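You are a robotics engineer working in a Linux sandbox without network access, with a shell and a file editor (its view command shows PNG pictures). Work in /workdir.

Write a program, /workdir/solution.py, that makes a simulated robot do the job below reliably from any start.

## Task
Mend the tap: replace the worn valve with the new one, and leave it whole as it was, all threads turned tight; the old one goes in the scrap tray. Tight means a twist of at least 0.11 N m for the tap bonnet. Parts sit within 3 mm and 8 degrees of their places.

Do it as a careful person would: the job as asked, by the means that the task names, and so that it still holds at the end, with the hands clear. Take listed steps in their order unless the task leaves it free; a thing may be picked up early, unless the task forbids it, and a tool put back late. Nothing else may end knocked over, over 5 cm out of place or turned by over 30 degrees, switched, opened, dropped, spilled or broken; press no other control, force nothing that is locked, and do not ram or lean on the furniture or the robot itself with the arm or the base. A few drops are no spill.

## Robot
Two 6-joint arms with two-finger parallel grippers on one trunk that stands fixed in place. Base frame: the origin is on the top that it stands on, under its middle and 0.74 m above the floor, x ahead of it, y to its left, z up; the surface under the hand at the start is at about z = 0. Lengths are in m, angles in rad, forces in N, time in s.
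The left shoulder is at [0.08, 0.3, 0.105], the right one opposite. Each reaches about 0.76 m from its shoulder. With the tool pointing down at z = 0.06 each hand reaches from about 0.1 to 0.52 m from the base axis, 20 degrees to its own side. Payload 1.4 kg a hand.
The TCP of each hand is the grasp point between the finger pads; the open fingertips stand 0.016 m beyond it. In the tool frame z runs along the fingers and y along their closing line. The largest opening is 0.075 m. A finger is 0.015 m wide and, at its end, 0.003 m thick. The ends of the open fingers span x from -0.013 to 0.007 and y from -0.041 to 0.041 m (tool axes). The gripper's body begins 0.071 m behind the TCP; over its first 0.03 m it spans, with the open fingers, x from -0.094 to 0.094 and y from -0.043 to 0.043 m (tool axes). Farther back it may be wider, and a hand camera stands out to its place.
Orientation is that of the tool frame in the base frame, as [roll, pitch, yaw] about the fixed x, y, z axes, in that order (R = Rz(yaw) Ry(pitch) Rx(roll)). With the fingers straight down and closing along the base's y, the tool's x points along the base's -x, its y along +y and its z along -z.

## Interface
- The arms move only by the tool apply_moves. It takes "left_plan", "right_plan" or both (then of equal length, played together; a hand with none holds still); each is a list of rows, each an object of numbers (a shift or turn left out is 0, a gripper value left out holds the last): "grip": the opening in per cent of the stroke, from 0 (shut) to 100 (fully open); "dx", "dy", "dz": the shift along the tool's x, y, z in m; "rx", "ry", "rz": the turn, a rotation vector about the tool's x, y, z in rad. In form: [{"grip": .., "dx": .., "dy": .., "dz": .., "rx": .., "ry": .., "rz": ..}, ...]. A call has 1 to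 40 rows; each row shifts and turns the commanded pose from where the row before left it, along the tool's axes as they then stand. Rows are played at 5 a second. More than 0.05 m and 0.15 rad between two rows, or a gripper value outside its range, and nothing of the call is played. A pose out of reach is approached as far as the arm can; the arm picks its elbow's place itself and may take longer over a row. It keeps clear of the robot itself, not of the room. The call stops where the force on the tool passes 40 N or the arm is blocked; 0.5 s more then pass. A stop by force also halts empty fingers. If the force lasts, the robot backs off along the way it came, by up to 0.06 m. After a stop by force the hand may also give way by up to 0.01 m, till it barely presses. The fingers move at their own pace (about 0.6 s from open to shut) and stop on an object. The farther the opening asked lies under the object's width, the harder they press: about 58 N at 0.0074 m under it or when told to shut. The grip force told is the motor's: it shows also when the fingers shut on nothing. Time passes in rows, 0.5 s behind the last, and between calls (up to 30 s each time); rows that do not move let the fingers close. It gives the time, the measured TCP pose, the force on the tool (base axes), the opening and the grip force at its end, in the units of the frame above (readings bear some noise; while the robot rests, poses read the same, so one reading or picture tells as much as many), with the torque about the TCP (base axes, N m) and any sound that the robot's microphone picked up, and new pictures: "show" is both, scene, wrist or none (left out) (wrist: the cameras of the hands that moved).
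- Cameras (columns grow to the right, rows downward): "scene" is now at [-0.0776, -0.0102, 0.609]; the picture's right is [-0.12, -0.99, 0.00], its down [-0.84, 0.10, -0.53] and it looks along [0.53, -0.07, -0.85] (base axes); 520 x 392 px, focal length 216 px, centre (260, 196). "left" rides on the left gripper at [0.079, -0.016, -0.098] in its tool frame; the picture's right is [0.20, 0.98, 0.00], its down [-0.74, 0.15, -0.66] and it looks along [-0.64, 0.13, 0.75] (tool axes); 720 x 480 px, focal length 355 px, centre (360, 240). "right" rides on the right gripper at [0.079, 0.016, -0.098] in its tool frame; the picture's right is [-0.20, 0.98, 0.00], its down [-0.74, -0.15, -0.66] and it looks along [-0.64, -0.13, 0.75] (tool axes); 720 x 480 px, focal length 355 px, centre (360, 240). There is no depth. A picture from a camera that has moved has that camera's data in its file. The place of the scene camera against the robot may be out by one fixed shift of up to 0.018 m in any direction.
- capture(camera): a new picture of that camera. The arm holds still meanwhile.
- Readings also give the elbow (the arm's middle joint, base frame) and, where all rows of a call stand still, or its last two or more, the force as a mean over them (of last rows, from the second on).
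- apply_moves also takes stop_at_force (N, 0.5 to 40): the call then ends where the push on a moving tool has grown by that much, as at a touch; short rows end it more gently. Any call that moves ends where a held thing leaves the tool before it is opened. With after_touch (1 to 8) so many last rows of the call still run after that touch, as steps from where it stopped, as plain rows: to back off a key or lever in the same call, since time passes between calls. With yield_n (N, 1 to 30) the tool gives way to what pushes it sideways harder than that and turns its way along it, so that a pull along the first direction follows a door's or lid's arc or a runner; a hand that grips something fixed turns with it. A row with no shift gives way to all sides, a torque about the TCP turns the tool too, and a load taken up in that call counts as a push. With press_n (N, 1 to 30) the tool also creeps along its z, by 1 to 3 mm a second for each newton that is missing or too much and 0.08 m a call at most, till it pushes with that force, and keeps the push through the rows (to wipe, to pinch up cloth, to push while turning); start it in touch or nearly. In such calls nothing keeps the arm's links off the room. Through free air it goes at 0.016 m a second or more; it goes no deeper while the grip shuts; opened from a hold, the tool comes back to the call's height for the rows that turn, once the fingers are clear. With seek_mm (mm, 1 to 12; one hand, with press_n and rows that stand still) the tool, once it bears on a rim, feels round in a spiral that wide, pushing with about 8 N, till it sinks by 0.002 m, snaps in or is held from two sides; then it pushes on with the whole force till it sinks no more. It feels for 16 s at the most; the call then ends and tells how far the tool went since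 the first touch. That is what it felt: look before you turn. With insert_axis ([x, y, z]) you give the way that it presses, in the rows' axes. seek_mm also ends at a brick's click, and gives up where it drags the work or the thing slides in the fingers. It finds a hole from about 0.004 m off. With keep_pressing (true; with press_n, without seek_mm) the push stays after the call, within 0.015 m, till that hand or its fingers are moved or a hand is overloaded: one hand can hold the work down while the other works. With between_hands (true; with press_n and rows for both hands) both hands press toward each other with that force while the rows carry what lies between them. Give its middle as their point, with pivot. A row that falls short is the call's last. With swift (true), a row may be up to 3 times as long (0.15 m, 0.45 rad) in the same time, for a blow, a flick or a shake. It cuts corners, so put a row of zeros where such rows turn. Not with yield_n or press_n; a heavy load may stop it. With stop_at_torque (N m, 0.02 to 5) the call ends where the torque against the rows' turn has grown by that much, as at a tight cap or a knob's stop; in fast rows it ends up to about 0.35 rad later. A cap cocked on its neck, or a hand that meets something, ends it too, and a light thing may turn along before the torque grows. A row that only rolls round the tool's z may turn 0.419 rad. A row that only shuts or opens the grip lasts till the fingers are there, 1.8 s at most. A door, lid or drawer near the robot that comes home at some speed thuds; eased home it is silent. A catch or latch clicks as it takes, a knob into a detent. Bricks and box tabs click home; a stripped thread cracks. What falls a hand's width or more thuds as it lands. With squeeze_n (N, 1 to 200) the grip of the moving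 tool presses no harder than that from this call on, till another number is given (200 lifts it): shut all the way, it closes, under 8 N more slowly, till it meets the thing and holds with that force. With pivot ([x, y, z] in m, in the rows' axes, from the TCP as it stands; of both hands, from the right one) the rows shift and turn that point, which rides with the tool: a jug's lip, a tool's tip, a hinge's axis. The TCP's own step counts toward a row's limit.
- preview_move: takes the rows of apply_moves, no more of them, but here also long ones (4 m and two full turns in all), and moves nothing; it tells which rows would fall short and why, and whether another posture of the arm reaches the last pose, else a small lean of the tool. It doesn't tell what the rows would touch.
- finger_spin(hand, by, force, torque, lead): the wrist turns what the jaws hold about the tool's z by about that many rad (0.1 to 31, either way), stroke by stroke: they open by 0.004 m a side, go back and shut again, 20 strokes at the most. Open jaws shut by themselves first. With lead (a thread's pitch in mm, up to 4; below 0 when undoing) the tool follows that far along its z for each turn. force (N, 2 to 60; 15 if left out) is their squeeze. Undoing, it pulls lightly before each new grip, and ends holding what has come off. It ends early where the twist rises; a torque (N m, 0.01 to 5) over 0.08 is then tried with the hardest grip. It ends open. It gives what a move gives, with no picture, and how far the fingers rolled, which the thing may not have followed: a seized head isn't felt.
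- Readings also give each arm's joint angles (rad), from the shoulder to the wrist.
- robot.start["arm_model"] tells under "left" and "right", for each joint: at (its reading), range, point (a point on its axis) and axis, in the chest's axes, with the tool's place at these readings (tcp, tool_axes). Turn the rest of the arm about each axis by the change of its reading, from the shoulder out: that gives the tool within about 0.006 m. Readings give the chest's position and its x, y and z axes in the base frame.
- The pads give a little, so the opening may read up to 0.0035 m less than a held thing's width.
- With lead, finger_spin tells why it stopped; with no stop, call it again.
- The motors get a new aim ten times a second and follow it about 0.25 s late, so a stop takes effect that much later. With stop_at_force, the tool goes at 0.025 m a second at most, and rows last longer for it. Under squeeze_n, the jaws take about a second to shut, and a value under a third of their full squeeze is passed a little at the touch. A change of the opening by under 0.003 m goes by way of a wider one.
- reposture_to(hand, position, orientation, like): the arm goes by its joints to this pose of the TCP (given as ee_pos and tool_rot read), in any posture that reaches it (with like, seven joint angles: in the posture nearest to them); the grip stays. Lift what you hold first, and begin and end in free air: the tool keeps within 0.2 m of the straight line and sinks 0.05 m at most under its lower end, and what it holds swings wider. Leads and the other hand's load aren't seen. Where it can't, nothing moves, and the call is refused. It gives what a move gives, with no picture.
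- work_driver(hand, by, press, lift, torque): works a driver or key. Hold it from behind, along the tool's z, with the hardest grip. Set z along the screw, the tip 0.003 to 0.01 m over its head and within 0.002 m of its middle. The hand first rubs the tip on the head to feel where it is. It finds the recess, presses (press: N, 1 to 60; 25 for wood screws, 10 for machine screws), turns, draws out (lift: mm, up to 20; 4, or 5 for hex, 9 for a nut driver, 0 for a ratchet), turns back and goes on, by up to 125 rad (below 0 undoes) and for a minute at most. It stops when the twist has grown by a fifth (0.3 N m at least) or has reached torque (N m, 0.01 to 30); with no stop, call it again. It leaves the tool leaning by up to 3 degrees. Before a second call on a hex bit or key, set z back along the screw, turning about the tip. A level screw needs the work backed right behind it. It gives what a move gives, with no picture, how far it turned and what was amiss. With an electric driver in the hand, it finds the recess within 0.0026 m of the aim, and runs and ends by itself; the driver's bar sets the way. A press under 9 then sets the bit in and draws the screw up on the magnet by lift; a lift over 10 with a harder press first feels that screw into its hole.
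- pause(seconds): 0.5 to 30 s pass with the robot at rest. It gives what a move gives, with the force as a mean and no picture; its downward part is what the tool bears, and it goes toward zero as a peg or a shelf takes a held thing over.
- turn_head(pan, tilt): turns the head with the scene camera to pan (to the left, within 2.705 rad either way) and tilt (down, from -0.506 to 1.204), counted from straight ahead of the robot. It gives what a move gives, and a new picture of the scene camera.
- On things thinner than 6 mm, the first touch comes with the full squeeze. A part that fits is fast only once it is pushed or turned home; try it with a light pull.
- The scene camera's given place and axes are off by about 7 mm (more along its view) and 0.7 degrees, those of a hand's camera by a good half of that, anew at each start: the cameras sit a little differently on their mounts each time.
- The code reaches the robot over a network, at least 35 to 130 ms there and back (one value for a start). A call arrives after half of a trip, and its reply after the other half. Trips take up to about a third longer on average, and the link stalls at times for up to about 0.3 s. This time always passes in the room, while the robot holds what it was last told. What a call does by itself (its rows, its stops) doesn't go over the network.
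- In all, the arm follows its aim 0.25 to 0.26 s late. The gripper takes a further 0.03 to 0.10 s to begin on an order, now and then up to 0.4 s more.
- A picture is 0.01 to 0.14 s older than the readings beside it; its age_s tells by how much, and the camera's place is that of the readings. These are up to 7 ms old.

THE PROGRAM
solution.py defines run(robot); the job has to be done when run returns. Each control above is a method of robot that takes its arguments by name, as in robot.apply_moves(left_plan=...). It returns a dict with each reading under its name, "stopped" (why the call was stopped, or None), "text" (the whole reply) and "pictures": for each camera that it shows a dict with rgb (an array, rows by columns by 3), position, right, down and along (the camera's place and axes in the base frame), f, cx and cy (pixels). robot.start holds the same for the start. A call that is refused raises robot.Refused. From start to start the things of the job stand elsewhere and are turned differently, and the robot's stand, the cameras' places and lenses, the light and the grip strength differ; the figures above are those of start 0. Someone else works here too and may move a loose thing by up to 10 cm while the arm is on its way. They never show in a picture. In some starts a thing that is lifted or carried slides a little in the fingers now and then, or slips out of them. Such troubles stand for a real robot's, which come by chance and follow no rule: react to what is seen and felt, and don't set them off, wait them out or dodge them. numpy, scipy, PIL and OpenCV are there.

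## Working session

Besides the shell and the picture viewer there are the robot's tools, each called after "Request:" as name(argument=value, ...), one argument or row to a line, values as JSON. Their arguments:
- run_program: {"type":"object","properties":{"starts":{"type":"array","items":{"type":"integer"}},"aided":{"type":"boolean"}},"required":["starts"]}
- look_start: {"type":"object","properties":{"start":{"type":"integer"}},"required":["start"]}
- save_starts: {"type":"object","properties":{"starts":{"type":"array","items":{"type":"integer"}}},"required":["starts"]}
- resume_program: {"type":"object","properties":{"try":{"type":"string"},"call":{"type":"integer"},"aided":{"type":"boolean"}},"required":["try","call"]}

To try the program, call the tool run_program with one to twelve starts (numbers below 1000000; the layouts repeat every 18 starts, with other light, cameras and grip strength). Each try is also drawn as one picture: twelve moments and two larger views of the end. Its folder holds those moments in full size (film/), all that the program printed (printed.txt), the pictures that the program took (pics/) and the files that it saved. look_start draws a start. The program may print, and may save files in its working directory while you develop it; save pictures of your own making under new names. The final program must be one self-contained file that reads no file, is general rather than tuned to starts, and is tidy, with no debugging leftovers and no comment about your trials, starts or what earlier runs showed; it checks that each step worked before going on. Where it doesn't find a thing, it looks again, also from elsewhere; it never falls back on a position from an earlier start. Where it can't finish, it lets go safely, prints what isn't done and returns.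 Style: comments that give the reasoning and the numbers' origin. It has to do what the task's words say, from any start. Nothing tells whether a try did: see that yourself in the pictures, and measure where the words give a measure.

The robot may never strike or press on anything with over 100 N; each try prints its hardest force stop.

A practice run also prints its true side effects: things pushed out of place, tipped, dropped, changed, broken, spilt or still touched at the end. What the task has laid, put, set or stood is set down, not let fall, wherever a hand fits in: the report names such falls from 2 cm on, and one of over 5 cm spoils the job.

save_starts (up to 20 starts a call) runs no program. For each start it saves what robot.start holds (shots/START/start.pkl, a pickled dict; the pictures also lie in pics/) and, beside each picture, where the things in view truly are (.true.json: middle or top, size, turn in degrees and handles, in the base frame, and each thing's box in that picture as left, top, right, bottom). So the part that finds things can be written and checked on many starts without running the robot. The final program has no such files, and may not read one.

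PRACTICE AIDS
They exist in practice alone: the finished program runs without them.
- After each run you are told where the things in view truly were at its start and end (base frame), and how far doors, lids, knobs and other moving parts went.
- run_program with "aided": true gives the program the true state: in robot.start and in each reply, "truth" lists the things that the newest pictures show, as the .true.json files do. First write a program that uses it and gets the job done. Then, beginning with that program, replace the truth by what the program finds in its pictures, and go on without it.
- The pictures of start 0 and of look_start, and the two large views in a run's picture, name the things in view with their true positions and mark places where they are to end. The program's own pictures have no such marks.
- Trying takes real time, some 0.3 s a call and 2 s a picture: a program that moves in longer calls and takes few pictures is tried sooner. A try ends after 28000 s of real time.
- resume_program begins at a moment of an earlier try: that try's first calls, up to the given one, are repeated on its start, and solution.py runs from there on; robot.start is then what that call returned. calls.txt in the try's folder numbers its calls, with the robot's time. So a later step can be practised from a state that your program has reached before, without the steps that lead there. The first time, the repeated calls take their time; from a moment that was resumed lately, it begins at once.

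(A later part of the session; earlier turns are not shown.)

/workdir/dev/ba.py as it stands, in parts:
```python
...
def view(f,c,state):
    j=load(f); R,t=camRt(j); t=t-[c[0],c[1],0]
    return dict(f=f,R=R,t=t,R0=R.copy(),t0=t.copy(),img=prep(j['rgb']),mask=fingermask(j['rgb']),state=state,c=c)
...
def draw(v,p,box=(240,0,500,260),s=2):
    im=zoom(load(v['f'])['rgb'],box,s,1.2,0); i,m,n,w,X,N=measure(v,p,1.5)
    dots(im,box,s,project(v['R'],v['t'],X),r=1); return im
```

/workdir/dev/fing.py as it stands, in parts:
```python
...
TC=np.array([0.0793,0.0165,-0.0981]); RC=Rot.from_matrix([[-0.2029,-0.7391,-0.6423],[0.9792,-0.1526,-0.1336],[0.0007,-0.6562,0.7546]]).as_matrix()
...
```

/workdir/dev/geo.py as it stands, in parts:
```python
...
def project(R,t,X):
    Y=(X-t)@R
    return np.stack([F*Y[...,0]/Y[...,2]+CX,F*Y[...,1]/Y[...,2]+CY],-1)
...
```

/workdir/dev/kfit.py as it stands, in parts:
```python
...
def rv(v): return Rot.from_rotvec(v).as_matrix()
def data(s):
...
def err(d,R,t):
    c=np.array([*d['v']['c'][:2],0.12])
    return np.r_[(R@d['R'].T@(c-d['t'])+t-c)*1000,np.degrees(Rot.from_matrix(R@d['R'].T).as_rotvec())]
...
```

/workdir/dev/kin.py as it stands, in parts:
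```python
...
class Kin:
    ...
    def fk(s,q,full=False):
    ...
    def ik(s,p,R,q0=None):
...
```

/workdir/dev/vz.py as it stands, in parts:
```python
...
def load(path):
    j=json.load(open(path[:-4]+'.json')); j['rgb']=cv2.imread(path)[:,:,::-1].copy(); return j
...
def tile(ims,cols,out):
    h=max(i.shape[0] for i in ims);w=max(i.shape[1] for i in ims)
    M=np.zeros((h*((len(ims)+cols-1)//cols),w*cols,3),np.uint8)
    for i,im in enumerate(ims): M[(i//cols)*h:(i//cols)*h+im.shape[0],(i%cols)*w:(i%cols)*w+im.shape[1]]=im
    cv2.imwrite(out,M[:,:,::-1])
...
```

View /tmp/a.png

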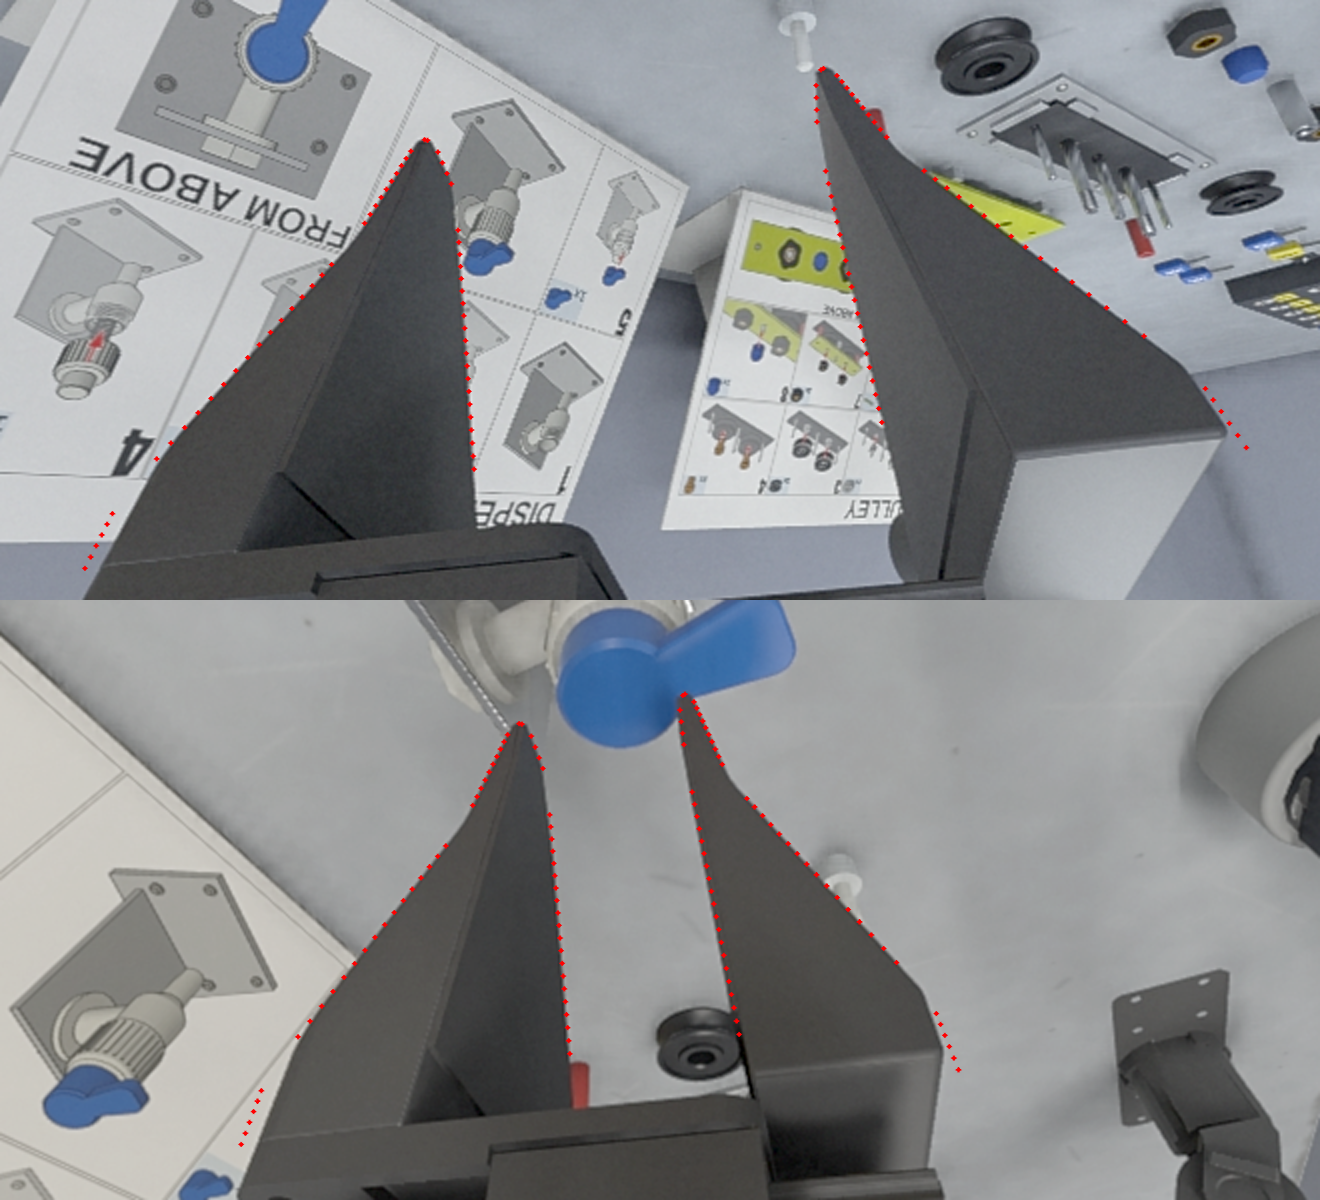

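```bash
cd /workdir; cp dev/V.pkl /tmp/V.pkl; cat > dev/kfit2.py <<'E'
import sys; sys.path.insert(0,'/workdir/dev')
from kfit import *
from fing import TC,RC
Vf,C=pickle.load(open('dev/finger.pkl','rb'))
for s in [0,1,2,3,4,11]:
    k,D=data(s); c=C[s]; Rm,tm=rv(c[3:]*1e-2)@RC,TC+c[:3]*1e-3
    print('start',s)
    for d in D:
        Rt=d['R']@Rm.T; pt=d['t']-Rt@tm
        pf,Rf=k.fk(d['q'])
        qt,e=k.ik(pt,Rt,d['q'])
        print('%-6s'%d['tag'],'dq',np.degrees(qt-d['q']),'dp',(pt-pf)*1000,'dR',np.degrees(Rot.from_matrix(Rt@Rf.T).as_rotvec()),'qc-q',np.degrees(d['qc']-d['q']).round(1),'q6 %.2f'%d['q'][5])
E
python3 dev/kfit2.py | cut -c1-190
```

```text
start 0
high   dq [ 0.41  0.41  0.12 -0.14  0.41  0.92] dp [ 0.25  1.59 -2.06] dR [-0.27  0.29 -0.6 ] qc-q [ 0.4 -0.3 -0.1  0.5  0.7 -0.1] q6 -0.09
tap    dq [-0.06  0.51 -0.21 -0.04  0.24  0.89] dp [ 1.33  0.67 -1.2 ] dR [-0.33  0.08 -0.96] qc-q [ 0.1  0.6  0.5  0.3 -0.2  0.1] q6 -0.00
roll   dq [ 0.5   0.49 -0.1  -0.07  0.4   1.29] dp [-0.56  1.74 -1.3 ] dR [-0.51 -0.05 -0.79] qc-q [ 0.3 -0.5  0.4  0.1 -0.  -0.3] q6 -0.68
roll   dq [ 1.04  0.12  0.4  -0.1   0.62  1.97] dp [-3.04  0.61 -1.67] dR [-0.71 -0.18 -0.94] qc-q [ 0.1 -0.3  0.3  0.5 -0.  -0.2] q6 -1.41
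roll   dq [ 0.83  0.39  0.   -0.1   0.36  1.2 ] dp [-1.64  2.58 -1.33] dR [-0.47 -0.05 -0.36] qc-q [-0.2  0.2 -0.4 -0.2  0.1  0.7] q6 -0.69
roll   dq [ 0.28  0.39 -0.27 -0.04  0.14  0.67] dp [ 0.47  1.9  -0.5 ] dR [-0.16 -0.03 -0.39] qc-q [-0.2  0.1 -0.3 -0.1 -0.   0.4] q6 -0.01
roll   dq [-0.13  0.16 -0.03 -0.06 -0.06  0.4 ] dp [ 0.71  0.3  -0.5 ] dR [ 0.01  0.1  -0.53] qc-q [-0.3 -0.6  0.4 -0.  -0.1  0.2] q6 0.68
roll   dq [-0.67 -0.47  0.73 -0.53 -0.21 -0.15] dp [ 0.52 -2.1  -1.27] dR [ 0.31 -0.15 -0.52] qc-q [-0.3 -0.6  0.5  0.3 -0.1  0.6] q6 1.40
roll   dq [-0.55  0.25 -0.11 -0.04 -0.07  0.43] dp [ 1.99 -0.85 -0.5 ] dR [ 0.01  0.12 -0.98] qc-q [ 0.1  0.5 -0.6 -0.2 -0.  -0.7] q6 0.69
roll   dq [-0.11  0.38 -0.18 -0.03  0.07  0.88] dp [ 0.89  0.7  -0.81] dR [-0.17  0.1  -0.98] qc-q [ 0.3  0.1 -0.2 -0.2 -0.  -0.3] q6 0.01
shift  dq [ 0.03  0.28  0.08 -0.2   0.21  0.8 ] dp [ 0.61  0.6  -1.65] dR [-0.27  0.   -0.78] qc-q [ 0.2  0.2 -0.1 -0.1 -0.  -0.4] q6 0.01
shift  dq [-0.03  0.46 -0.24  0.04  0.09  0.88] dp [ 0.76  0.92 -0.69] dR [-0.23  0.16 -0.91] qc-q [ 0.2 -0.6  0.8 -0.2 -0.  -0.3] q6 0.01
shift  dq [-0.02  0.41 -0.22 -0.08  0.1   0.83] dp [ 1.08  1.16 -0.78] dR [-0.15  0.02 -0.84] qc-q [ 0.2  0.4 -0.5 -0.4 -0.  -0.3] q6 0.01
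shift  dq [-0.09  0.34 -0.2   0.03  0.29  0.74] dp [ 1.19  0.28 -0.56] dR [-0.33 -0.09 -0.82] qc-q [ 0.3  0.3 -0.5 -0.4  0.2  0.2] q6 0.14
shift  dq [ 0.23  0.43 -0.25  0.04  0.18  0.83] dp [ 0.3   1.55 -0.69] dR [-0.29  0.06 -0.59] qc-q [-0.3 -0.3 -0.  -0.3  0.1 -0.4] q6 0.01
shift  dq [ 0.33  0.34 -0.13 -0.04  0.05  0.82] dp [-0.08  2.06 -0.84] dR [-0.14  0.12 -0.48] qc-q [-0.3  0.2 -0.5 -0.3 -0.1 -0.4] q6 -0.14
shift  dq [-0.03  0.53 -0.2  -0.01  0.1   0.81] dp [ 0.92  0.93 -1.26] dR [-0.28  0.19 -0.84] qc-q [ 0.4 -0.3  0.1 -0.3 -0.   0.3] q6 -0.01
tilt   dq [ 0.16  0.39 -0.13  0.21  0.39  0.82] dp [-0.02  0.18 -0.95] dR [-0.39  0.29 -0.73] qc-q [ 0.3 -0.5  0.6 -0.5  0.2  0.1] q6 -0.00
far    dq [-0.54 -0.18  0.51  0.1   0.28  0.35] dp [ 1.9  -3.61 -1.9 ] dR [-0.45  0.16 -0.95] qc-q [ 0.2  0.3  0.6 -0.4 -0.3  0.4] q6 1.35
far    dq [-0.46 -0.4   0.55  0.03  0.27  0.27] dp [ 1.28 -3.79 -0.62] dR [-0.32 -0.08 -0.73] qc-q [ 0.2  0.7  0.4 -0.3  0.1  0.4] q6 1.76
start 1
high   dq [-0.32  2.2  -0.84  0.89 -0.31 -4.22] dp [ 4.11 -2.32 -4.3 ] dR [-1.78  1.74  3.77] qc-q [ 0.4 -0.5  0.5  0.3  0.5 -0.2] q6 -0.10
tap    dq [-0.94  2.26 -1.57  1.24 -0.43 -4.65] dp [ 5.08 -3.98 -0.94] dR [-0.45  1.9   3.72] qc-q [ 0.3  0.6  0.5  0.3 -0.1  0.2] q6 -0.01
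roll   dq [-0.79  2.15 -1.26  1.15 -0.28 -4.47] dp [ 5.68 -1.94 -1.81] dR [-0.81  1.89  3.67] qc-q [ 0.2 -0.2  0.2  0.3 -0.1 -0.5] q6 -0.66
roll   dq [-0.6   1.56 -0.54  0.92  0.   -4.13] dp [ 3.47 -0.71 -2.7 ] dR [-1.16  1.55  3.53] qc-q [ 0.1 -0.2  0.2  0.7 -0.  -0.5] q6 -1.38
roll   dq [-0.43  2.09 -1.23  1.28 -0.15 -4.56] dp [ 4.77 -1.3  -1.44] dR [-0.95  1.93  4.13] qc-q [-0.2  0.3 -0.5 -0.2 -0.   0.5] q6 -0.68
roll   dq [-0.6   2.12 -1.52  1.26 -0.4  -4.6 ] dp [ 4.19 -2.96 -0.41] dR [-0.34  1.89  3.99] qc-q [-0.1  0.5 -0.6 -0.3 -0.1  0.4] q6 -0.01
roll   dq [-0.66  2.23 -1.47  1.36 -0.47 -4.44] dp [ 1.35 -3.56 -0.66] dR [-0.12  2.19  3.77] qc-q [-0.1 -0.3  0.3 -0.1 -0.1  0.6] q6 0.66
roll   dq [-0.97  1.51 -0.32  0.52 -0.68 -4.98] dp [-1.87 -2.86 -2.91] dR [0.3  1.82 4.01] qc-q [-0.2 -0.4  0.4  0.5 -0.2  0.2] q6 1.38
roll   dq [-0.92  2.19 -1.5   1.42 -0.52 -4.49] dp [ 1.38 -4.27 -0.11] dR [-0.02  2.19  3.55] qc-q [ 0.3  0.6 -0.8 -0.1 -0.1 -0.4] q6 0.67
roll   dq [-0.94  2.19 -1.61  1.32 -0.38 -4.47] dp [ 4.77 -4.03 -0.31] dR [-0.34  1.9   3.52] qc-q [ 0.4  0.3 -0.5 -0.2  0.1 -0.2] q6 0.00
shift  dq [-0.85  2.09 -1.78  1.41 -0.27 -4.48] dp [ 5.07 -4.38 -0.44] dR [-0.4   1.69  3.63] qc-q [ 0.2  0.4 -0.6 -0.   0.1 -0.2] q6 0.00
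shift  dq [-0.97  2.18 -1.43  1.17 -0.51 -4.48] dp [ 4.51 -3.59 -0.5 ] dR [-0.27  1.97  3.5 ] qc-q [ 0.2 -0.6  0.3  0.1 -0.  -0.2] q6 0.00
shift  dq [-0.93  2.13 -1.55  1.36 -0.37 -4.54] dp [ 4.39 -4.27 -0.26] dR [-0.39  1.93  3.59] qc-q [ 0.2  0.5 -0.7 -0.1  0.1 -0.2] q6 0.00
shift  dq [-1.43  2.07 -1.51  1.41 -0.32 -5.07] dp [ 5.69 -5.96 -0.25] dR [-0.72  1.84  3.62] qc-q [ 0.1  0.5 -0.7 -0.1  0.2  0.2] q6 0.15
shift  dq [-0.64  2.24 -1.63  1.4  -0.39 -4.53] dp [ 4.2  -3.14 -0.43] dR [-0.42  2.    3.88] qc-q [-0.3 -0.1 -0.1 -0.1  0.1 -0.2] q6 0.00
shift  dq [-0.12  2.18 -1.67  1.35 -0.55 -4.16] dp [ 3.61 -0.96 -0.29] dR [0.06 1.95 4.02] qc-q [-0.4  0.5 -0.5 -0.1 -0.1 -0.3] q6 -0.15
shift  dq [-1.01  2.33 -1.56  1.33 -0.38 -4.56] dp [ 4.9  -4.38 -1.11] dR [-0.46  2.08  3.54] qc-q [ 0.1 -0.1  0.2 -0.1  0.1  0.2] q6 -0.01
tilt   dq [-0.94  2.   -0.78  1.03 -0.54 -4.73] dp [ 3.38 -4.42 -3.36] dR [-1.62  1.69  3.77] qc-q [-0.  -0.7  0.8 -0.7 -0.   0.1] q6 -0.00
far    dq [-2.61  1.1  -0.54  1.66 -0.92 -6.37] dp [  5.79 -13.39  -4.67] dR [-1.83  0.95  3.79] qc-q [ 0.1  0.8 -0.7 -0.2 -0.5  0.1] q6 1.35
far    dq [-1.79  1.65 -1.84  2.59 -0.12 -5.79] dp [  3.27 -10.26  -0.64] dR [-1.65  1.68  4.01] qc-q [ 0.2  0.4  0.4 -0.2  0.4  0.2] q6 1.76
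start 2
high   dq [ 2.21 -0.26  0.51 -0.65  2.41  3.48] dp [-0.84  2.05 -1.04] dR [-0.27 -1.13 -1.88] qc-q [ 0.9 -0.2 -0.1  0.3  0.7  0.8] q6 -0.14
tap    dq [ 1.12 -0.22  0.36 -0.78  1.64  2.62] dp [ 0.58  1.9  -1.24] dR [-0.22 -1.71 -1.53] qc-q [ 0.2  0.6  0.2  0.2 -0.3  0.3] q6 -0.01
roll   dq [ 1.69  0.17  0.26 -0.71  1.83  3.47] dp [-1.05  2.11 -0.97] dR [-0.35 -1.81 -1.79] qc-q [ 0.1 -0.3  0.1  0.3 -0.1 -0.3] q6 -0.63
roll   dq [ 1.69  0.29  0.26 -0.71  1.77  3.47] dp [-1.16  2.28 -1.29] dR [-0.43 -1.71 -1.79] qc-q [ 0.1 -0.2  0.1  0.3 -0.2 -0.3] q6 -0.63
roll   dq [ 1.3  -0.16  0.47 -0.91  1.62  2.47] dp [ 0.32  2.23 -1.96] dR [-0.27 -1.73 -1.17] qc-q [-0.3  0.3 -0.7 -0.2 -0.2  0.4] q6 -0.01
roll   dq [ 0.98 -0.41  0.32 -0.66  1.69  2.27] dp [ 1.76  0.99 -1.25] dR [-0.47 -1.78 -1.31] qc-q [-0.2 -0.3  0.2  0.3 -0.   0.3] q6 0.63
roll   dq [ 0.96 -0.41  0.34 -0.66  1.58  2.41] dp [ 1.5   1.25 -1.27] dR [-0.41 -1.69 -1.46] qc-q [-0.2 -0.3  0.2  0.3 -0.1  0.4] q6 0.63
roll   dq [ 1.02 -0.07  0.37 -0.84  1.66  2.66] dp [ 1.05  1.97 -1.8 ] dR [-0.37 -1.72 -1.64] qc-q [ 0.2  0.3 -0.4 -0.3 -0.  -0.4] q6 0.01
shift  dq [ 0.97 -0.1   0.49 -0.91  1.7   2.7 ] dp [ 0.76  1.96 -2.14] dR [-0.39 -1.75 -1.72] qc-q [ 0.   0.9 -0.9 -0.2 -0.  -0.5] q6 0.01
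shift  dq [ 1.16 -0.24  0.38 -0.85  1.61  2.69] dp [ 0.74  2.03 -1.42] dR [-0.17 -1.73 -1.56] qc-q [ 0.  -0.6  0.6  0.4 -0.  -0.3] q6 0.01
shift  dq [ 1.07 -0.17  0.3  -0.8   1.66  2.59] dp [ 0.98  2.   -1.29] dR [-0.25 -1.79 -1.52] qc-q [-0.2  0.4 -0.6 -0.3 -0.  -0.4] q6 0.01
shift  dq [ 1.07  0.06  0.37 -0.67  1.69  2.61] dp [ 0.53  1.78 -2.23] dR [-0.34 -1.69 -1.54] qc-q [ 0.4  0.5 -0.6 -0.3 -0.   0.4] q6 0.18
shift  dq [ 1.27 -0.15  0.35 -0.78  1.56  2.53] dp [ 0.1   2.24 -1.49] dR [-0.27 -1.66 -1.25] qc-q [-0.5 -0.2 -0.1 -0.1 -0.  -0.7] q6 0.01
shift  dq [ 1.24 -0.23  0.51 -0.86  1.49  2.72] dp [-0.02  1.97 -1.7 ] dR [-0.54 -1.53 -1.48] qc-q [-0.2  0.5 -0.6 -0.3 -0.2 -0.3] q6 -0.18
shift  dq [ 1.02 -0.19  0.45 -0.89  1.61  2.54] dp [ 0.88  1.87 -1.78] dR [-0.27 -1.72 -1.52] qc-q [ 0.5 -0.1  0.  -0.2 -0.   0.5] q6 -0.01
tilt   dq [ 1.57 -0.19  0.35 -0.58  1.96  2.89] dp [-0.19  1.68 -0.81] dR [-0.14 -1.12 -1.77] qc-q [ 0.2 -0.3  0.5 -0.6  0.2  0.4] q6 -0.01
far    dq [-0.27 -2.46  3.26 -2.    0.99  1.48] dp [ 0.47 -5.74 -2.41] dR [ 0.52 -1.21 -1.95] qc-q [-0.2  0.8 -0.4  0.1 -0.6  0.4] q6 1.35
far    dq [-0.05 -1.24  1.31 -0.99  1.34  1.8 ] dp [ 3.18 -3.16 -0.04] dR [-0.13 -1.61 -1.88] qc-q [ 0.2  0.5  0.4 -0.1  0.1  0.6] q6 1.76
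start 3
high   dq [ 3.93 -4.47  3.48 -3.96  3.88  1.08] dp [-3.97  4.61  4.09] dR [ 0.13 -5.9   1.4 ] qc-q [-0.   0.1  0.   0.6  0.3 -0. ] q6 -0.10
tap    dq [ 2.26 -0.97  0.67 -2.12  2.04  0.61] dp [ 2.15  6.5  -0.  ] dR [-0.11 -3.16  1.56] qc-q [ 0.4  0.9 -0.1  0.4 -0.4  0.3] q6 -0.01
roll   dq [ 2.96 -0.71  0.64 -2.08  2.15  1.53] dp [-0.31  9.52  0.28] dR [ 0.06 -3.04  1.38] qc-q [ 0.  -0.4  0.5  0.2 -0.1 -0.5] q6 -0.67
roll   dq [ 3.78 -1.08  0.77 -2.04  2.4   2.29] dp [-2.71 10.23  2.54] dR [ 0.3  -3.34  1.43] qc-q [ 0.2 -0.3  0.2  0.3 -0.  -0.3] q6 -1.41
roll   dq [ 3.31 -0.79  0.64 -2.08  2.25  1.37] dp [-0.74 10.15  0.54] dR [ 0.05 -3.18  1.91] qc-q [-0.1  0.3 -0.6 -0.2 -0.   0.6] q6 -0.69
roll   dq [ 2.59 -0.96  0.71 -2.08  1.93  0.64] dp [ 0.79  7.58 -0.4 ] dR [-0.04 -3.02  1.92] qc-q [-0.4  0.4 -0.5 -0.1 -0.1  0.5] q6 -0.01
roll   dq [ 1.84 -1.42  1.15 -2.15  1.7   0.15] dp [ 0.95  3.74 -0.93] dR [-0.18 -2.95  1.66] qc-q [-0.5 -0.5  0.5 -0.  -0.1  0.3] q6 0.68
roll   dq [ 1.51 -2.16  1.59 -2.28  1.71 -0.23] dp [-0.08  1.27 -0.09] dR [-0.22 -3.32  1.7 ] qc-q [-0.2 -0.9  0.8  0.2 -0.   0.5] q6 1.40
roll   dq [ 1.63 -1.42  1.14 -2.05  1.82  0.23] dp [ 1.45  2.44 -1.06] dR [-0.37 -2.93  1.37] qc-q [ 0.3  0.7 -0.7 -0.2 -0.  -0.2] q6 0.68
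roll   dq [ 2.23 -0.97  0.78 -2.08  2.01  0.74] dp [ 1.61  6.17 -0.61] dR [-0.17 -3.02  1.46] qc-q [ 0.1 -0.   0.  -0.2 -0.  -0.1] q6 0.00
shift  dq [ 2.15 -1.24  1.2  -2.49  2.02  0.6 ] dp [ 1.2   6.64 -0.74] dR [-0.02 -3.24  1.51] qc-q [ 0.  -0.  -0.4  0.1 -0.  -0.2] q6 0.00
shift  dq [ 2.38 -0.9   0.57 -1.99  1.98  0.82] dp [ 1.97  6.46 -0.31] dR [-0.12 -3.05  1.52] qc-q [ 0.3 -0.7  0.1  0.2 -0.   0.1] q6 -0.00
shift  dq [ 2.29 -1.03  0.78 -2.09  1.99  0.75] dp [ 1.46  6.35 -0.37] dR [-0.11 -3.08  1.5 ] qc-q [ 0.2  0.5 -0.5  0.  -0.   0.1] q6 -0.00
shift  dq [ 2.27 -0.76  0.57 -2.06  2.    0.72] dp [ 1.05  7.02 -0.77] dR [ 0.23 -2.99  1.5 ] qc-q [ 0.5  0.4 -0.4  0.   0.1  0.5] q6 0.13
shift  dq [ 2.52 -1.02  0.76 -2.21  1.98  0.75] dp [ 1.14  7.63 -0.39] dR [-0.   -3.16  1.74] qc-q [-0.2 -0.6  0.4 -0.1 -0.  -0.4] q6 0.01
shift  dq [ 2.51 -1.3   1.07 -2.23  1.99  0.56] dp [ 1.36  6.68 -0.21] dR [-0.47 -3.14  1.92] qc-q [-0.3 -0.2  0.  -0.1 -0.1 -0.6] q6 -0.13
shift  dq [ 2.21 -1.    0.72 -2.15  2.04  0.65] dp [ 2.1   6.36 -0.25] dR [-0.1  -3.18  1.53] qc-q [ 0.2 -0.6  0.4 -0.1 -0.   0.3] q6 -0.01
tilt   dq [ 2.73 -0.95  0.53 -1.78  2.62  0.99] dp [0.9  6.22 2.12] dR [-0.38 -3.09  0.98] qc-q [ 0.4 -0.7  1.  -0.9  0.5  0.5] q6 -0.01
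far    dq [ 1.55 -1.61  1.53 -2.4   2.21 -0.04] dp [-0.77  3.01  1.39] dR [ 0.47 -3.23  0.97] qc-q [ 0.5  0.4  0.7 -0.4 -0.1  0.7] q6 1.34
far    dq [ 1.96 -1.63  1.43 -2.28  1.99  0.22] dp [-3.08  4.91  1.44] dR [ 0.66 -3.11  1.67] qc-q [ 0.2  0.4  1.  -0.8 -0.   0.6] q6 1.76
start 4
high   dq [ 5.72 -3.24  2.79 -3.15  4.63  6.06] dp [-6.88  8.8  -0.13] dR [ 1.16 -4.2  -1.65] qc-q [ 0.  -0.1  0.   0.6  0.3  0.2] q6 -0.12
tap    dq [ 1.32 -1.44  1.43 -2.35  0.21  2.93] dp [-2.15  6.8  -2.25] dR [ 1.67 -1.71 -1.61] qc-q [ 0.1  0.3  0.7  0.2 -0.6  0.4] q6 -0.01
roll   dq [ 2.25 -1.09  1.33 -2.32  0.34  3.82] dp [-5.63  7.95 -2.78] dR [ 1.58 -1.4  -1.58] qc-q [-0.1 -0.5  0.7  0.3 -0.1 -0.2] q6 -0.66
roll   dq [ 3.25 -1.36  1.4  -2.21  0.58  5.03] dp [-7.94  6.66 -1.65] dR [ 1.67 -1.52 -1.79] qc-q [ 0.2 -0.7  0.5  0.3 -0.1 -0.2] q6 -1.37
roll   dq [ 2.5  -1.03  1.22 -2.15  0.33  3.92] dp [-6.38  8.06 -2.66] dR [ 1.46 -1.36 -1.42] qc-q [-0.6  0.3 -0.5 -0.4 -0.1  0.3] q6 -0.67
roll   dq [ 1.66 -1.36  1.44 -2.35  0.16  2.97] dp [-3.07  7.55 -2.84] dR [ 1.58 -1.65 -1.31] qc-q [-0.3  0.6 -0.6 -0.4 -0.1  0.4] q6 -0.01
roll   dq [ 0.82 -1.77  1.73 -2.33  0.01  2.25] dp [-0.55  4.86 -2.32] dR [ 1.52 -1.83 -1.43] qc-q [-0.4 -0.4  0.6  0.  -0.1  0.2] q6 0.66
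roll   dq [ 0.34 -2.45  1.97 -2.16 -0.19  1.83] dp [-0.31  2.17 -0.85] dR [ 1.67 -2.06 -1.48] qc-q [-0.5 -0.7  0.7  0.3 -0.1  0. ] q6 1.38
roll   dq [ 0.56 -1.77  1.62 -2.24 -0.    2.33] dp [ 0.2   4.26 -2.1 ] dR [ 1.49 -1.87 -1.77] qc-q [ 0.2  0.6 -0.8 -0.3 -0.1 -0.4] q6 0.67
roll   dq [ 1.33 -1.44  1.5  -2.33  0.2   3.11] dp [-2.41  6.59 -2.77] dR [ 1.52 -1.7  -1.78] qc-q [ 0.4  0.2 -0.4 -0.2 -0.  -0.2] q6 0.00
shift  dq [ 1.17 -1.47  1.6  -2.5   0.22  2.87] dp [-2.14  6.61 -2.43] dR [ 1.6  -1.77 -1.7 ] qc-q [-0.1  0.6 -0.7 -0.3 -0.  -0.3] q6 0.01
shift  dq [ 1.51 -1.44  1.28 -2.33  0.21  3.03] dp [-2.04  7.28 -2.22] dR [ 1.72 -1.8  -1.53] qc-q [-0.1 -0.6  0.6  0.4 -0.  -0.2] q6 0.00
shift  dq [ 1.49 -1.33  1.4  -2.31  0.2   3.01] dp [-2.59  7.13 -2.73] dR [ 1.51 -1.66 -1.52] qc-q [-0.1  0.3 -0.4 -0.3 -0.  -0.2] q6 0.00
shift  dq [ 1.53 -1.25  1.3  -2.28  0.28  3.08] dp [-3.36  7.05 -2.55] dR [ 1.7  -1.47 -1.55] qc-q [ 0.5  0.5 -0.8 -0.3  0.1  0.6] q6 0.15
shift  dq [ 1.71 -1.4   1.49 -2.31  0.23  3.11] dp [-3.43  7.41 -2.79] dR [ 1.49 -1.67 -1.41] qc-q [-0.1 -0.5  0.1 -0.2 -0.  -0.2] q6 0.00
shift  dq [ 1.52 -1.68  1.58 -2.38  0.19  2.72] dp [-2.06  6.93 -2.27] dR [ 1.37 -2.08 -1.2 ] qc-q [-0.1 -0.  -0.5 -0.3 -0.1 -0.3] q6 -0.16
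shift  dq [ 1.39 -1.39  1.45 -2.29  0.21  2.97] dp [-2.51  6.68 -2.66] dR [ 1.49 -1.67 -1.58] qc-q [ 0.4 -0.2  0.1 -0.2 -0.   0.5] q6 -0.01
tilt   dq [ 1.97 -1.32  1.06 -1.86  0.85  3.24] dp [-2.94  6.79  0.13] dR [ 1.67 -1.33 -1.37] qc-q [ 0.2 -0.5  0.8 -0.6  0.2  0.1] q6 -0.00
far    dq [ 0.29 -2.77  3.18 -3.08  0.18  2.01] dp [-1.21  0.8   1.31] dR [ 2.19 -1.46 -1.7 ] qc-q [ 0.   0.6 -0.6 -0.4 -0.5  0.4] q6 1.35
far    dq [ 1.02 -1.91  2.25 -2.44  0.65  2.42] dp [-1.99  3.23  0.05] dR [ 1.26 -1.8  -1.41] qc-q [-0.   0.7  0.3 -0.4 -0.1  0.1] q6 1.77
start 11
high   dq [ 3.88 -1.62  0.72 -2.05  2.86  2.76] dp [0.97 6.92 2.96] dR [-0.03 -3.48  0.28] qc-q [ 0.3 -0.4 -0.4  0.4  0.4  0.2] q6 -0.12
tap    dq [ 2.93 -1.73  1.04 -2.52  1.79  2.26] dp [ 1.6   7.26 -0.85] dR [ 0.47 -3.64  0.58] qc-q [ 0.3  0.5  0.6 -0.1 -0.4  0.5] q6 -0.01
roll   dq [ 4.27 -1.4   0.79 -2.57  2.05  3.48] dp [-0.89 11.21  0.17] dR [ 0.87 -3.67  0.72] qc-q [ 0.6 -0.5  0.4  0.2 -0.  -0.2] q6 -0.64
roll   dq [ 4.16 -1.28  0.81 -2.57  1.92  3.48] dp [-0.98 11.25 -0.27] dR [ 0.9  -3.48  0.62] qc-q [ 0.1 -0.3  0.4  0.1 -0.1 -0.2] q6 -0.64
roll   dq [ 3.31 -1.74  1.1  -2.61  1.8   2.25] dp [ 1.11  8.08 -1.45] dR [ 0.46 -3.7   1.03] qc-q [-0.1 -0.1 -0.3 -0.3 -0.1  0.2] q6 -0.01
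roll   dq [ 2.12 -2.23  1.34 -2.51  1.43  1.19] dp [ 1.91  3.9  -1.21] dR [ 0.21 -3.68  0.88] qc-q [-0.2 -0.4  0.5  0.3 -0.   0.6] q6 0.63
roll   dq [ 2.13 -2.24  1.32 -2.42  1.36  1.19] dp [ 1.53  4.   -1.09] dR [ 0.26 -3.59  0.89] qc-q [-0.2 -0.3  0.4  0.3 -0.1  0.1] q6 0.64
roll   dq [ 2.9  -1.76  1.01 -2.55  1.78  2.33] dp [ 1.83  7.18 -1.03] dR [ 0.48 -3.73  0.54] qc-q [ 0.2  0.3 -0.5 -0.3  0.1 -0.2] q6 0.00
shift  dq [ 2.83 -1.75  1.39 -2.78  1.81  1.99] dp [ 0.87  7.61 -1.73] dR [ 0.35 -3.61  0.8 ] qc-q [ 0.1  0.5 -0.6 -0.2  0.1 -0.4] q6 0.01
shift  dq [ 3.32 -1.66  0.85 -2.4   1.8   2.58] dp [ 1.54  7.69 -0.87] dR [ 0.47 -3.64  0.68] qc-q [ 0.  -0.2  0.3  0.4  0.1  0.1] q6 -0.00
shift  dq [ 3.05 -1.74  1.02 -2.51  1.8   2.35] dp [ 1.37  7.33 -1.16] dR [ 0.45 -3.67  0.67] qc-q [-0.4  0.4 -0.6 -0.4  0.1 -0.3] q6 0.01
shift  dq [ 3.24 -1.24  0.77 -2.58  1.85  2.57] dp [ 0.53  9.15 -1.65] dR [ 0.95 -3.44  0.63] qc-q [ 0.1  0.6 -0.7 -0.4  0.3  0.2] q6 0.19
shift  dq [ 3.32 -1.73  1.03 -2.53  1.79  2.29] dp [ 0.8   8.24 -0.99] dR [ 0.5  -3.66  0.98] qc-q [-0.5 -0.3  0.2  0.   0.1 -0.6] q6 0.01
shift  dq [ 2.89 -2.1   1.26 -2.55  1.68  1.79] dp [ 2.06  6.36 -0.62] dR [-0.09 -3.78  1.05] qc-q [-0.2  0.2 -0.3 -0.1 -0.1 -0.3] q6 -0.19
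shift  dq [ 2.96 -1.72  1.1  -2.6   1.78  2.2 ] dp [ 1.64  7.35 -1.31] dR [ 0.43 -3.65  0.7 ] qc-q [ 0.3 -0.1  0.2  0.   0.1  0.4] q6 -0.01
tilt   dq [ 4.08 -1.55  0.48 -2.04  2.8   2.95] dp [0.78 7.76 2.94] dR [ 0.43 -3.59  0.4 ] qc-q [-0.1 -0.3  0.2 -0.5  0.2 -0.1] q6 0.00
far    dq [ 2.16 -2.27  2.26 -3.27  2.28  1.08] dp [-2.84  5.68  1.98] dR [ 1.26 -3.58  0.52] qc-q [ 0.2  0.5 -0.2 -0.9 -0.4  0.1] q6 1.35
far    dq [-1.87  2.46 -2.57  0.42 -2.06 -2.52] dp [ 9.67  4.02 -0.13] dR [1.15 1.7  0.67] qc-q [ 0.1  0.4  0.7 -0.6 -0.   0.2] q6 1.77
```

```bash
cd /workdir; cat > /tmp/f2.py <<'E'
import sys; sys.path.insert(0,'/workdir/dev')
from kfit import *
import ba
from vz import tile
ims=[]
for s in [0,3,4]:
    k,D=data(s)
    for d in (D[0],D[-3]):
        v=d['v']; w=ba.view(v['f'],v['c'],v['state']); w['R'],w['t']=v['R'],v['t']; u=ba.project(w['R'],w['t'],np.array([0.02,0,.06])).astype(int); x0=max(0,u[0]-100);y0=max(0,u[1]-90)
        print(s,d['tag'],v['q'],u); ims.append(ba.draw(w,p,(x0,y0,x0+200,y0+180),3))
tile(ims[::2]+ims[1::2],3,'/tmp/a.png')
E
python3 /tmp/f2.py
```

```text
0 high 0.7751242478784729 [377   3]
0 tilt 0.7394268364923581 [334  61]
3 high 0.633125602490414 [381 -33]
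3 tilt 0.765173971333672 [328  38]
4 high 0.5439951781883785 [360 -12]
4 tilt 0.7575472518935796 [305  52]
```

View /tmp/a.png

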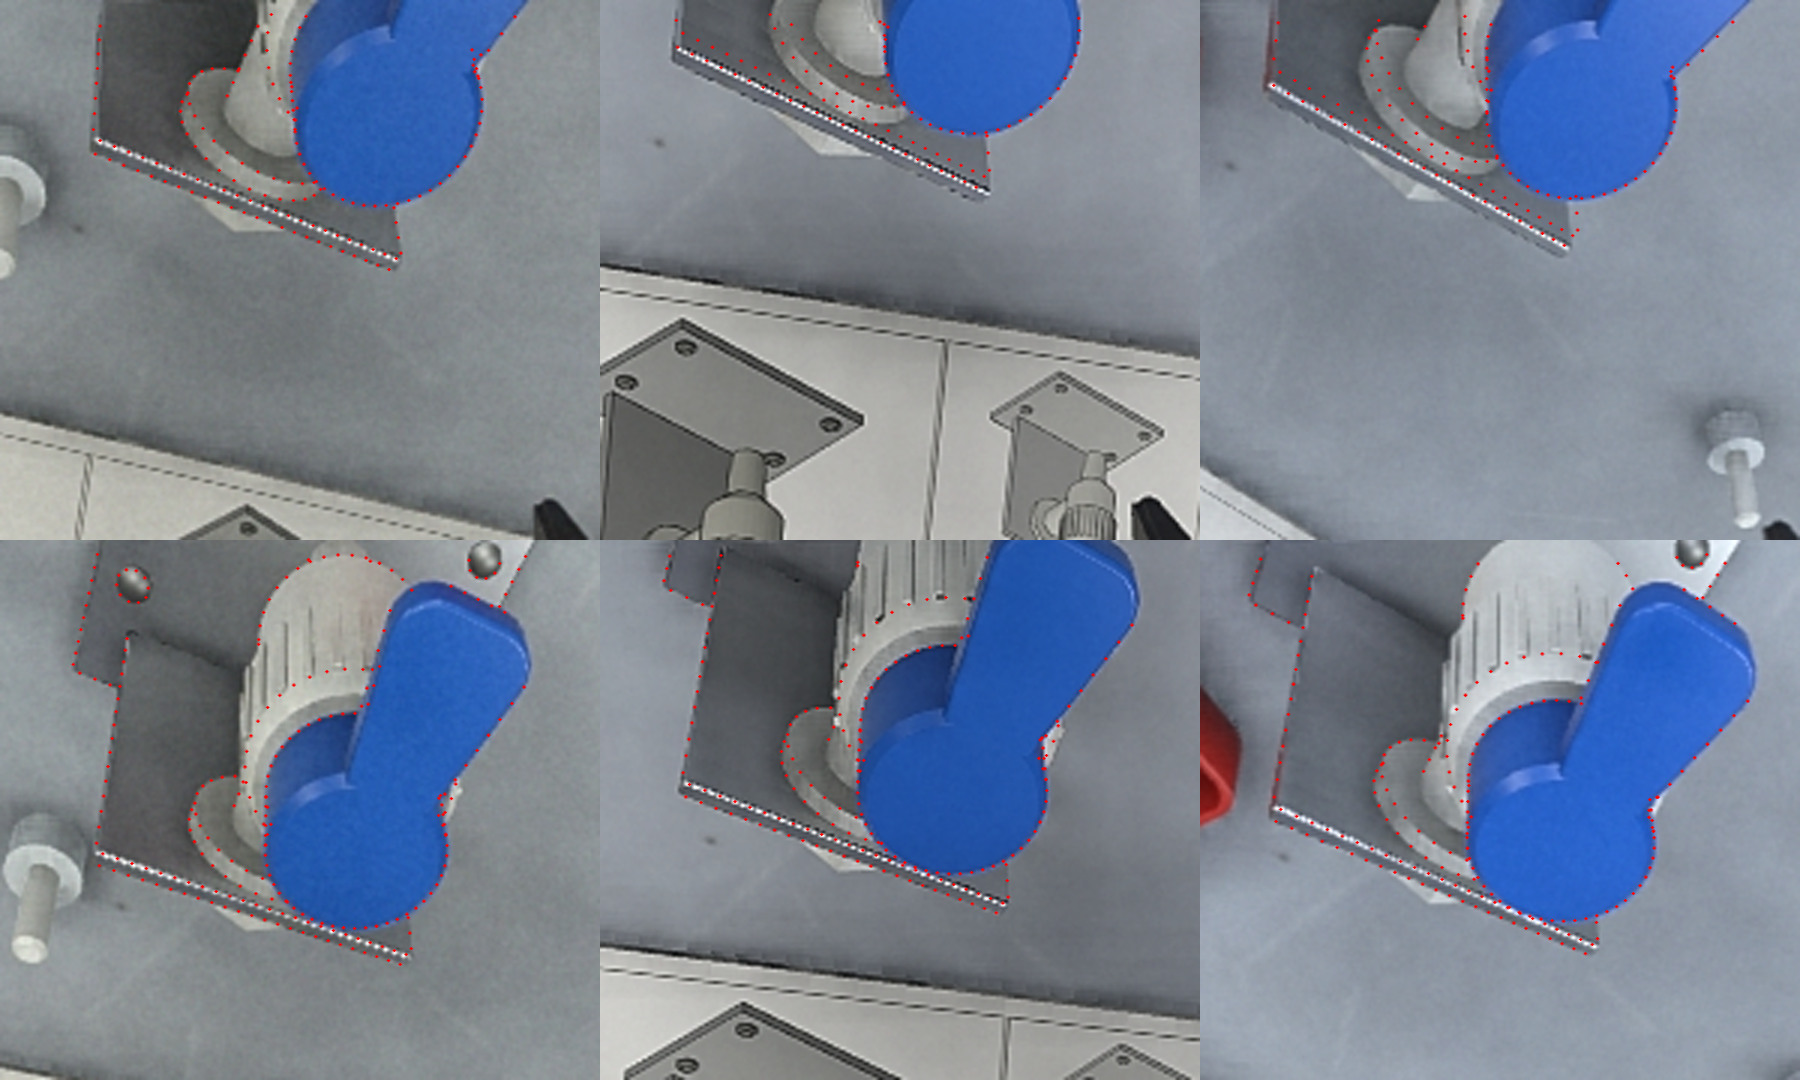

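```bash
cd /workdir; cat > dev/kfit3.py <<'E'
import sys; sys.path.insert(0,'/workdir/dev')
from kfit import *
from fing import TC,RC
Vf,C=pickle.load(open('dev/finger.pkl','rb'))
SS=[0,1,2,3,4,11]; DD={}
for s in SS:
    k,D=data(s); D=[d for d in D if d['tag']!='high']
    if s==11: D=D[:-1]
    c=C[s]
    for d in D:
        d['p0'],d['R0'],d['P'],d['A']=k.fk(d['q'],True)
    DD[s]=(k,D,rv(c[3:]*1e-2)@RC,TC+c[:3]*1e-3)
def run(name,nloc,ncom,pred,show=False):
    def f(x,raw=False):
        com=x[:ncom]; out=[]
        for j,s in enumerate(SS):
            k,D,Rm,tm=DD[s]; l=x[ncom+j*nloc:ncom+(j+1)*nloc]
            out.append(np.array([err(d,*pred(k,d,Rm,tm,l,com)) for d in D]))
        if raw: return out
        W=[np.array([[.3 if d['tag']=='far' else 1] for d in DD[s][1]]) for s in SS]
        return np.r_[np.concatenate([(E*w/[.3,.3,.5,.2,.2,.2]).ravel() for E,w in zip(out,W)]),x/.05]
    r=least_squares(f,np.zeros(ncom+6*nloc),x_scale=0.01,loss='soft_l1',max_nfev=12); E=f(r.x,True)
    print(name,'cost',r.cost,'com',r.x[:ncom]*1000)
    for j,s in enumerate(SS): print('  ',s,r.x[ncom+j*nloc:ncom+(j+1)*nloc]*1000,'rms',E[j][:-2].std(0))
    if show:
        for d,e in zip(DD[4][1],E[4]): print('   ',d['tag'],e,d['dirn'])
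def pa(k,d,Rm,tm,l,c):
    p,R=k.fk(d['q']+l[:6]); return R@Rm,p+R@(tm+c[:3])+c[3:6]
def pb(k,d,Rm,tm,l,c):
    p,R=k.fk(d['q']+l[:6]+c[6:12]*d['dirn']); return R@Rm,p+R@(tm+c[:3]+l[6:9])+c[3:6]
run('joint',6,6,pa,True)
run('joint+mount+backlash',9,12,pb,True)
E
time python3 dev/kfit3.py | cut -c1-190
```

```text
joint cost 546.2838495374272 com [-2.67  0.05 -2.17 -3.35  2.13 -4.94]
   0 [-12.96   5.49 -12.3   11.7    2.5    0.77] rms [0.42 0.75 0.43 0.21 0.11 0.2 ]
   1 [-37.64  51.1  -46.09  41.76 -21.07 -99.53] rms [0.69 1.9  1.2  0.11 0.18 0.2 ]
   2 [-5.87 -5.77 -1.23  1.42 21.48 21.44] rms [0.33 0.46 0.42 0.13 0.09 0.17]
   3 [ 26.39 -19.49   4.28 -24.97  33.57  -2.58] rms [0.45 0.77 0.45 0.17 0.12 0.17]
   4 [  8.25 -28.63  17.28 -28.     2.36  34.31] rms [0.61 0.59 0.5  0.19 0.08 0.16]
   11 [ 36.49 -37.65  11.56 -35.78  32.13  20.73] rms [0.29 0.9  0.46 0.18 0.06 0.16]
    tap [-0.41  0.14  0.09 -0.07  0.09  0.12] [1. 1. 1. 1. 1. 1.]
    roll [ 0.7  -0.93  0.59  0.2   0.    0.09] [ 1. -1.  1.  1. -1. -1.]
    roll [ 1.42 -1.34 -0.44  0.21  0.25  0.3 ] [ 1. -1.  1.  1. -1. -1.]
    roll [ 1.48 -1.    0.19  0.32 -0.05 -0.07] [-1.  1. -1. -1. -1.  1.]
    roll [ 0.61 -0.58  0.31 -0.02  0.01 -0.18] [-1.  1. -1. -1. -1.  1.]
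    roll [ 0.05  0.41  0.1  -0.18  0.01 -0.07] [-1. -1.  1. -1. -1.  1.]
    roll [ 0.11  0.42 -1.15 -0.48  0.14 -0.02] [-1. -1.  1.  1. -1.  1.]
    roll [-0.56  0.93 -0.42 -0.2   0.01  0.27] [ 1.  1. -1. -1. -1. -1.]
    roll [0.04 0.43 0.29 0.01 0.04 0.28] [ 1.  1. -1. -1. -1. -1.]
    shift [-0.45  0.42  0.82 -0.05  0.13  0.21] [ 1.  1. -1. -1. -1.  0.]
    shift [-0.4  -0.45 -0.6  -0.15  0.18  0.04] [ 1. -1.  1.  1. -1. -1.]
    shift [ 0.19 -0.1   0.24  0.04  0.01  0.02] [ 1.    1.   -1.    1.   -1.   -0.67]
    shift [0.59 0.   0.03 0.08 0.08 0.06] [ 1.    1.   -1.    0.33 -1.    1.  ]
    shift [ 0.99 -0.37  0.37  0.06  0.03 -0.09] [-1.    1.   -1.    0.33 -0.33 -1.  ]
    shift [-0.02  0.12 -0.08 -0.11  0.2  -0.3 ] [-1.    1.   -1.    0.33  0.33 -1.  ]
    shift [0.1  0.36 0.26 0.05 0.01 0.08] [ 1.   -1.   -0.67  0.33 -0.33  1.  ]
    tilt [-0.21 -0.06 -0.87  0.27  0.1  -0.06] [ 1. -1.  1. -1. -1.  1.]
    far [-0.68  2.16  2.2  -0.28  0.29  0.24] [ 1.  1. -1.  1. -1.  1.]
    far [ 0.45  0.49  0.97  0.43  0.28 -0.07] [ 1.  1.  1. -1.  1.  1.]
joint+mount+backlash cost 1421.0288617115602 com [-2.76 -0.7  -0.51 -2.4   1.81 -2.63 -2.42 -0.35 -0.34 -0.54 -0.78  0.12]
   0 [-8.38  0.12  1.53  1.67  3.47  4.02  0.04  0.95 -1.47] rms [0.32 0.36 0.43 0.22 0.1  0.11]
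   1 [  0.76   8.12   4.01   3.98   2.56 -10.6   -0.95  -5.74  -3.62] rms [1.68 2.79 1.06 0.37 0.13 0.11]
   2 [-9.44 -1.19 -0.09  0.14  9.74  8.81  0.38  0.58 -0.39] rms [0.39 0.36 0.41 0.11 0.12 0.11]
   3 [13.68 -2.68 -8.38 -9.03  8.05 -9.19 -0.66 -0.52  0.24] rms [0.52 0.44 0.68 0.11 0.12 0.16]
   4 [ -0.81 -11.83  -5.6   -5.49  -7.6   10.11   0.25   2.79   3.37] rms [0.67 1.15 0.46 0.1  0.1  0.1 ]
   11 [ 9.2  -6.14 -8.44 -8.96  1.4  -4.9  -1.83  1.24  1.36] rms [0.49 0.92 0.65 0.16 0.07 0.07]
    tap [-0.22  0.22  0.15 -0.33  1.09  0.87] [1. 1. 1. 1. 1. 1.]
    roll [ 0.87 -1.96  0.31 -0.26  0.92  0.84] [ 1. -1.  1.  1. -1. -1.]
    roll [ 1.8  -3.26 -0.8  -0.31  1.14  1.05] [ 1. -1.  1.  1. -1. -1.]
    roll [ 0.52 -1.69 -0.09 -0.19  0.93  0.94] [-1.  1. -1. -1. -1.  1.]
    roll [-0.09 -0.24  0.27 -0.38  1.04  0.83] [-1.  1. -1. -1. -1.  1.]
    roll [ 0.37  1.36  0.35 -0.41  1.06  0.95] [-1. -1.  1. -1. -1.  1.]
    roll [ 1.45  1.37 -0.72 -0.6   1.15  1.  ] [-1. -1.  1.  1. -1.  1.]
    roll [ 0.17  1.18 -0.16 -0.4   1.09  1.02] [ 1.  1. -1. -1. -1. -1.]
    roll [ 0.04  0.08  0.28 -0.34  1.07  1.03] [ 1.  1. -1. -1. -1. -1.]
    shift [ 0.07 -0.37  0.81 -0.4   1.16  0.95] [ 1.  1. -1. -1. -1.  0.]
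    shift [-0.29 -0.25 -0.63 -0.48  1.15  0.79] [ 1. -1.  1.  1. -1. -1.]
    shift [ 0.4  -0.21  0.16 -0.27  1.    0.77] [ 1.    1.   -1.    1.   -1.   -0.67]
    shift [ 1.19  0.23 -0.24 -0.39  1.02  0.79] [ 1.    1.   -1.    0.33 -1.    1.  ]
    shift [ 0.45  0.17  0.3  -0.24  1.05  0.94] [-1.    1.   -1.    0.33 -0.33 -1.  ]
    shift [-1.14  0.32  0.21 -0.22  1.28  0.73] [-1.    1.   -1.    0.33  0.33 -1.  ]
    shift [ 0.2   0.22  0.11 -0.27  1.06  0.82] [ 1.   -1.   -0.67  0.33 -0.33  1.  ]
    tilt [ 0.4  -0.23 -0.89 -0.38  0.82  0.75] [ 1. -1.  1. -1. -1.  1.]
    far [ 4.53  1.58  2.61 -0.85  0.96  1.05] [ 1.  1. -1.  1. -1.  1.]
    far [ 6.09 -0.15  1.06  0.07  1.31  0.67] [ 1.  1.  1. -1.  1.  1.]
real	0m29.364s
user	0m31.057s
sys	0m0.158s
```

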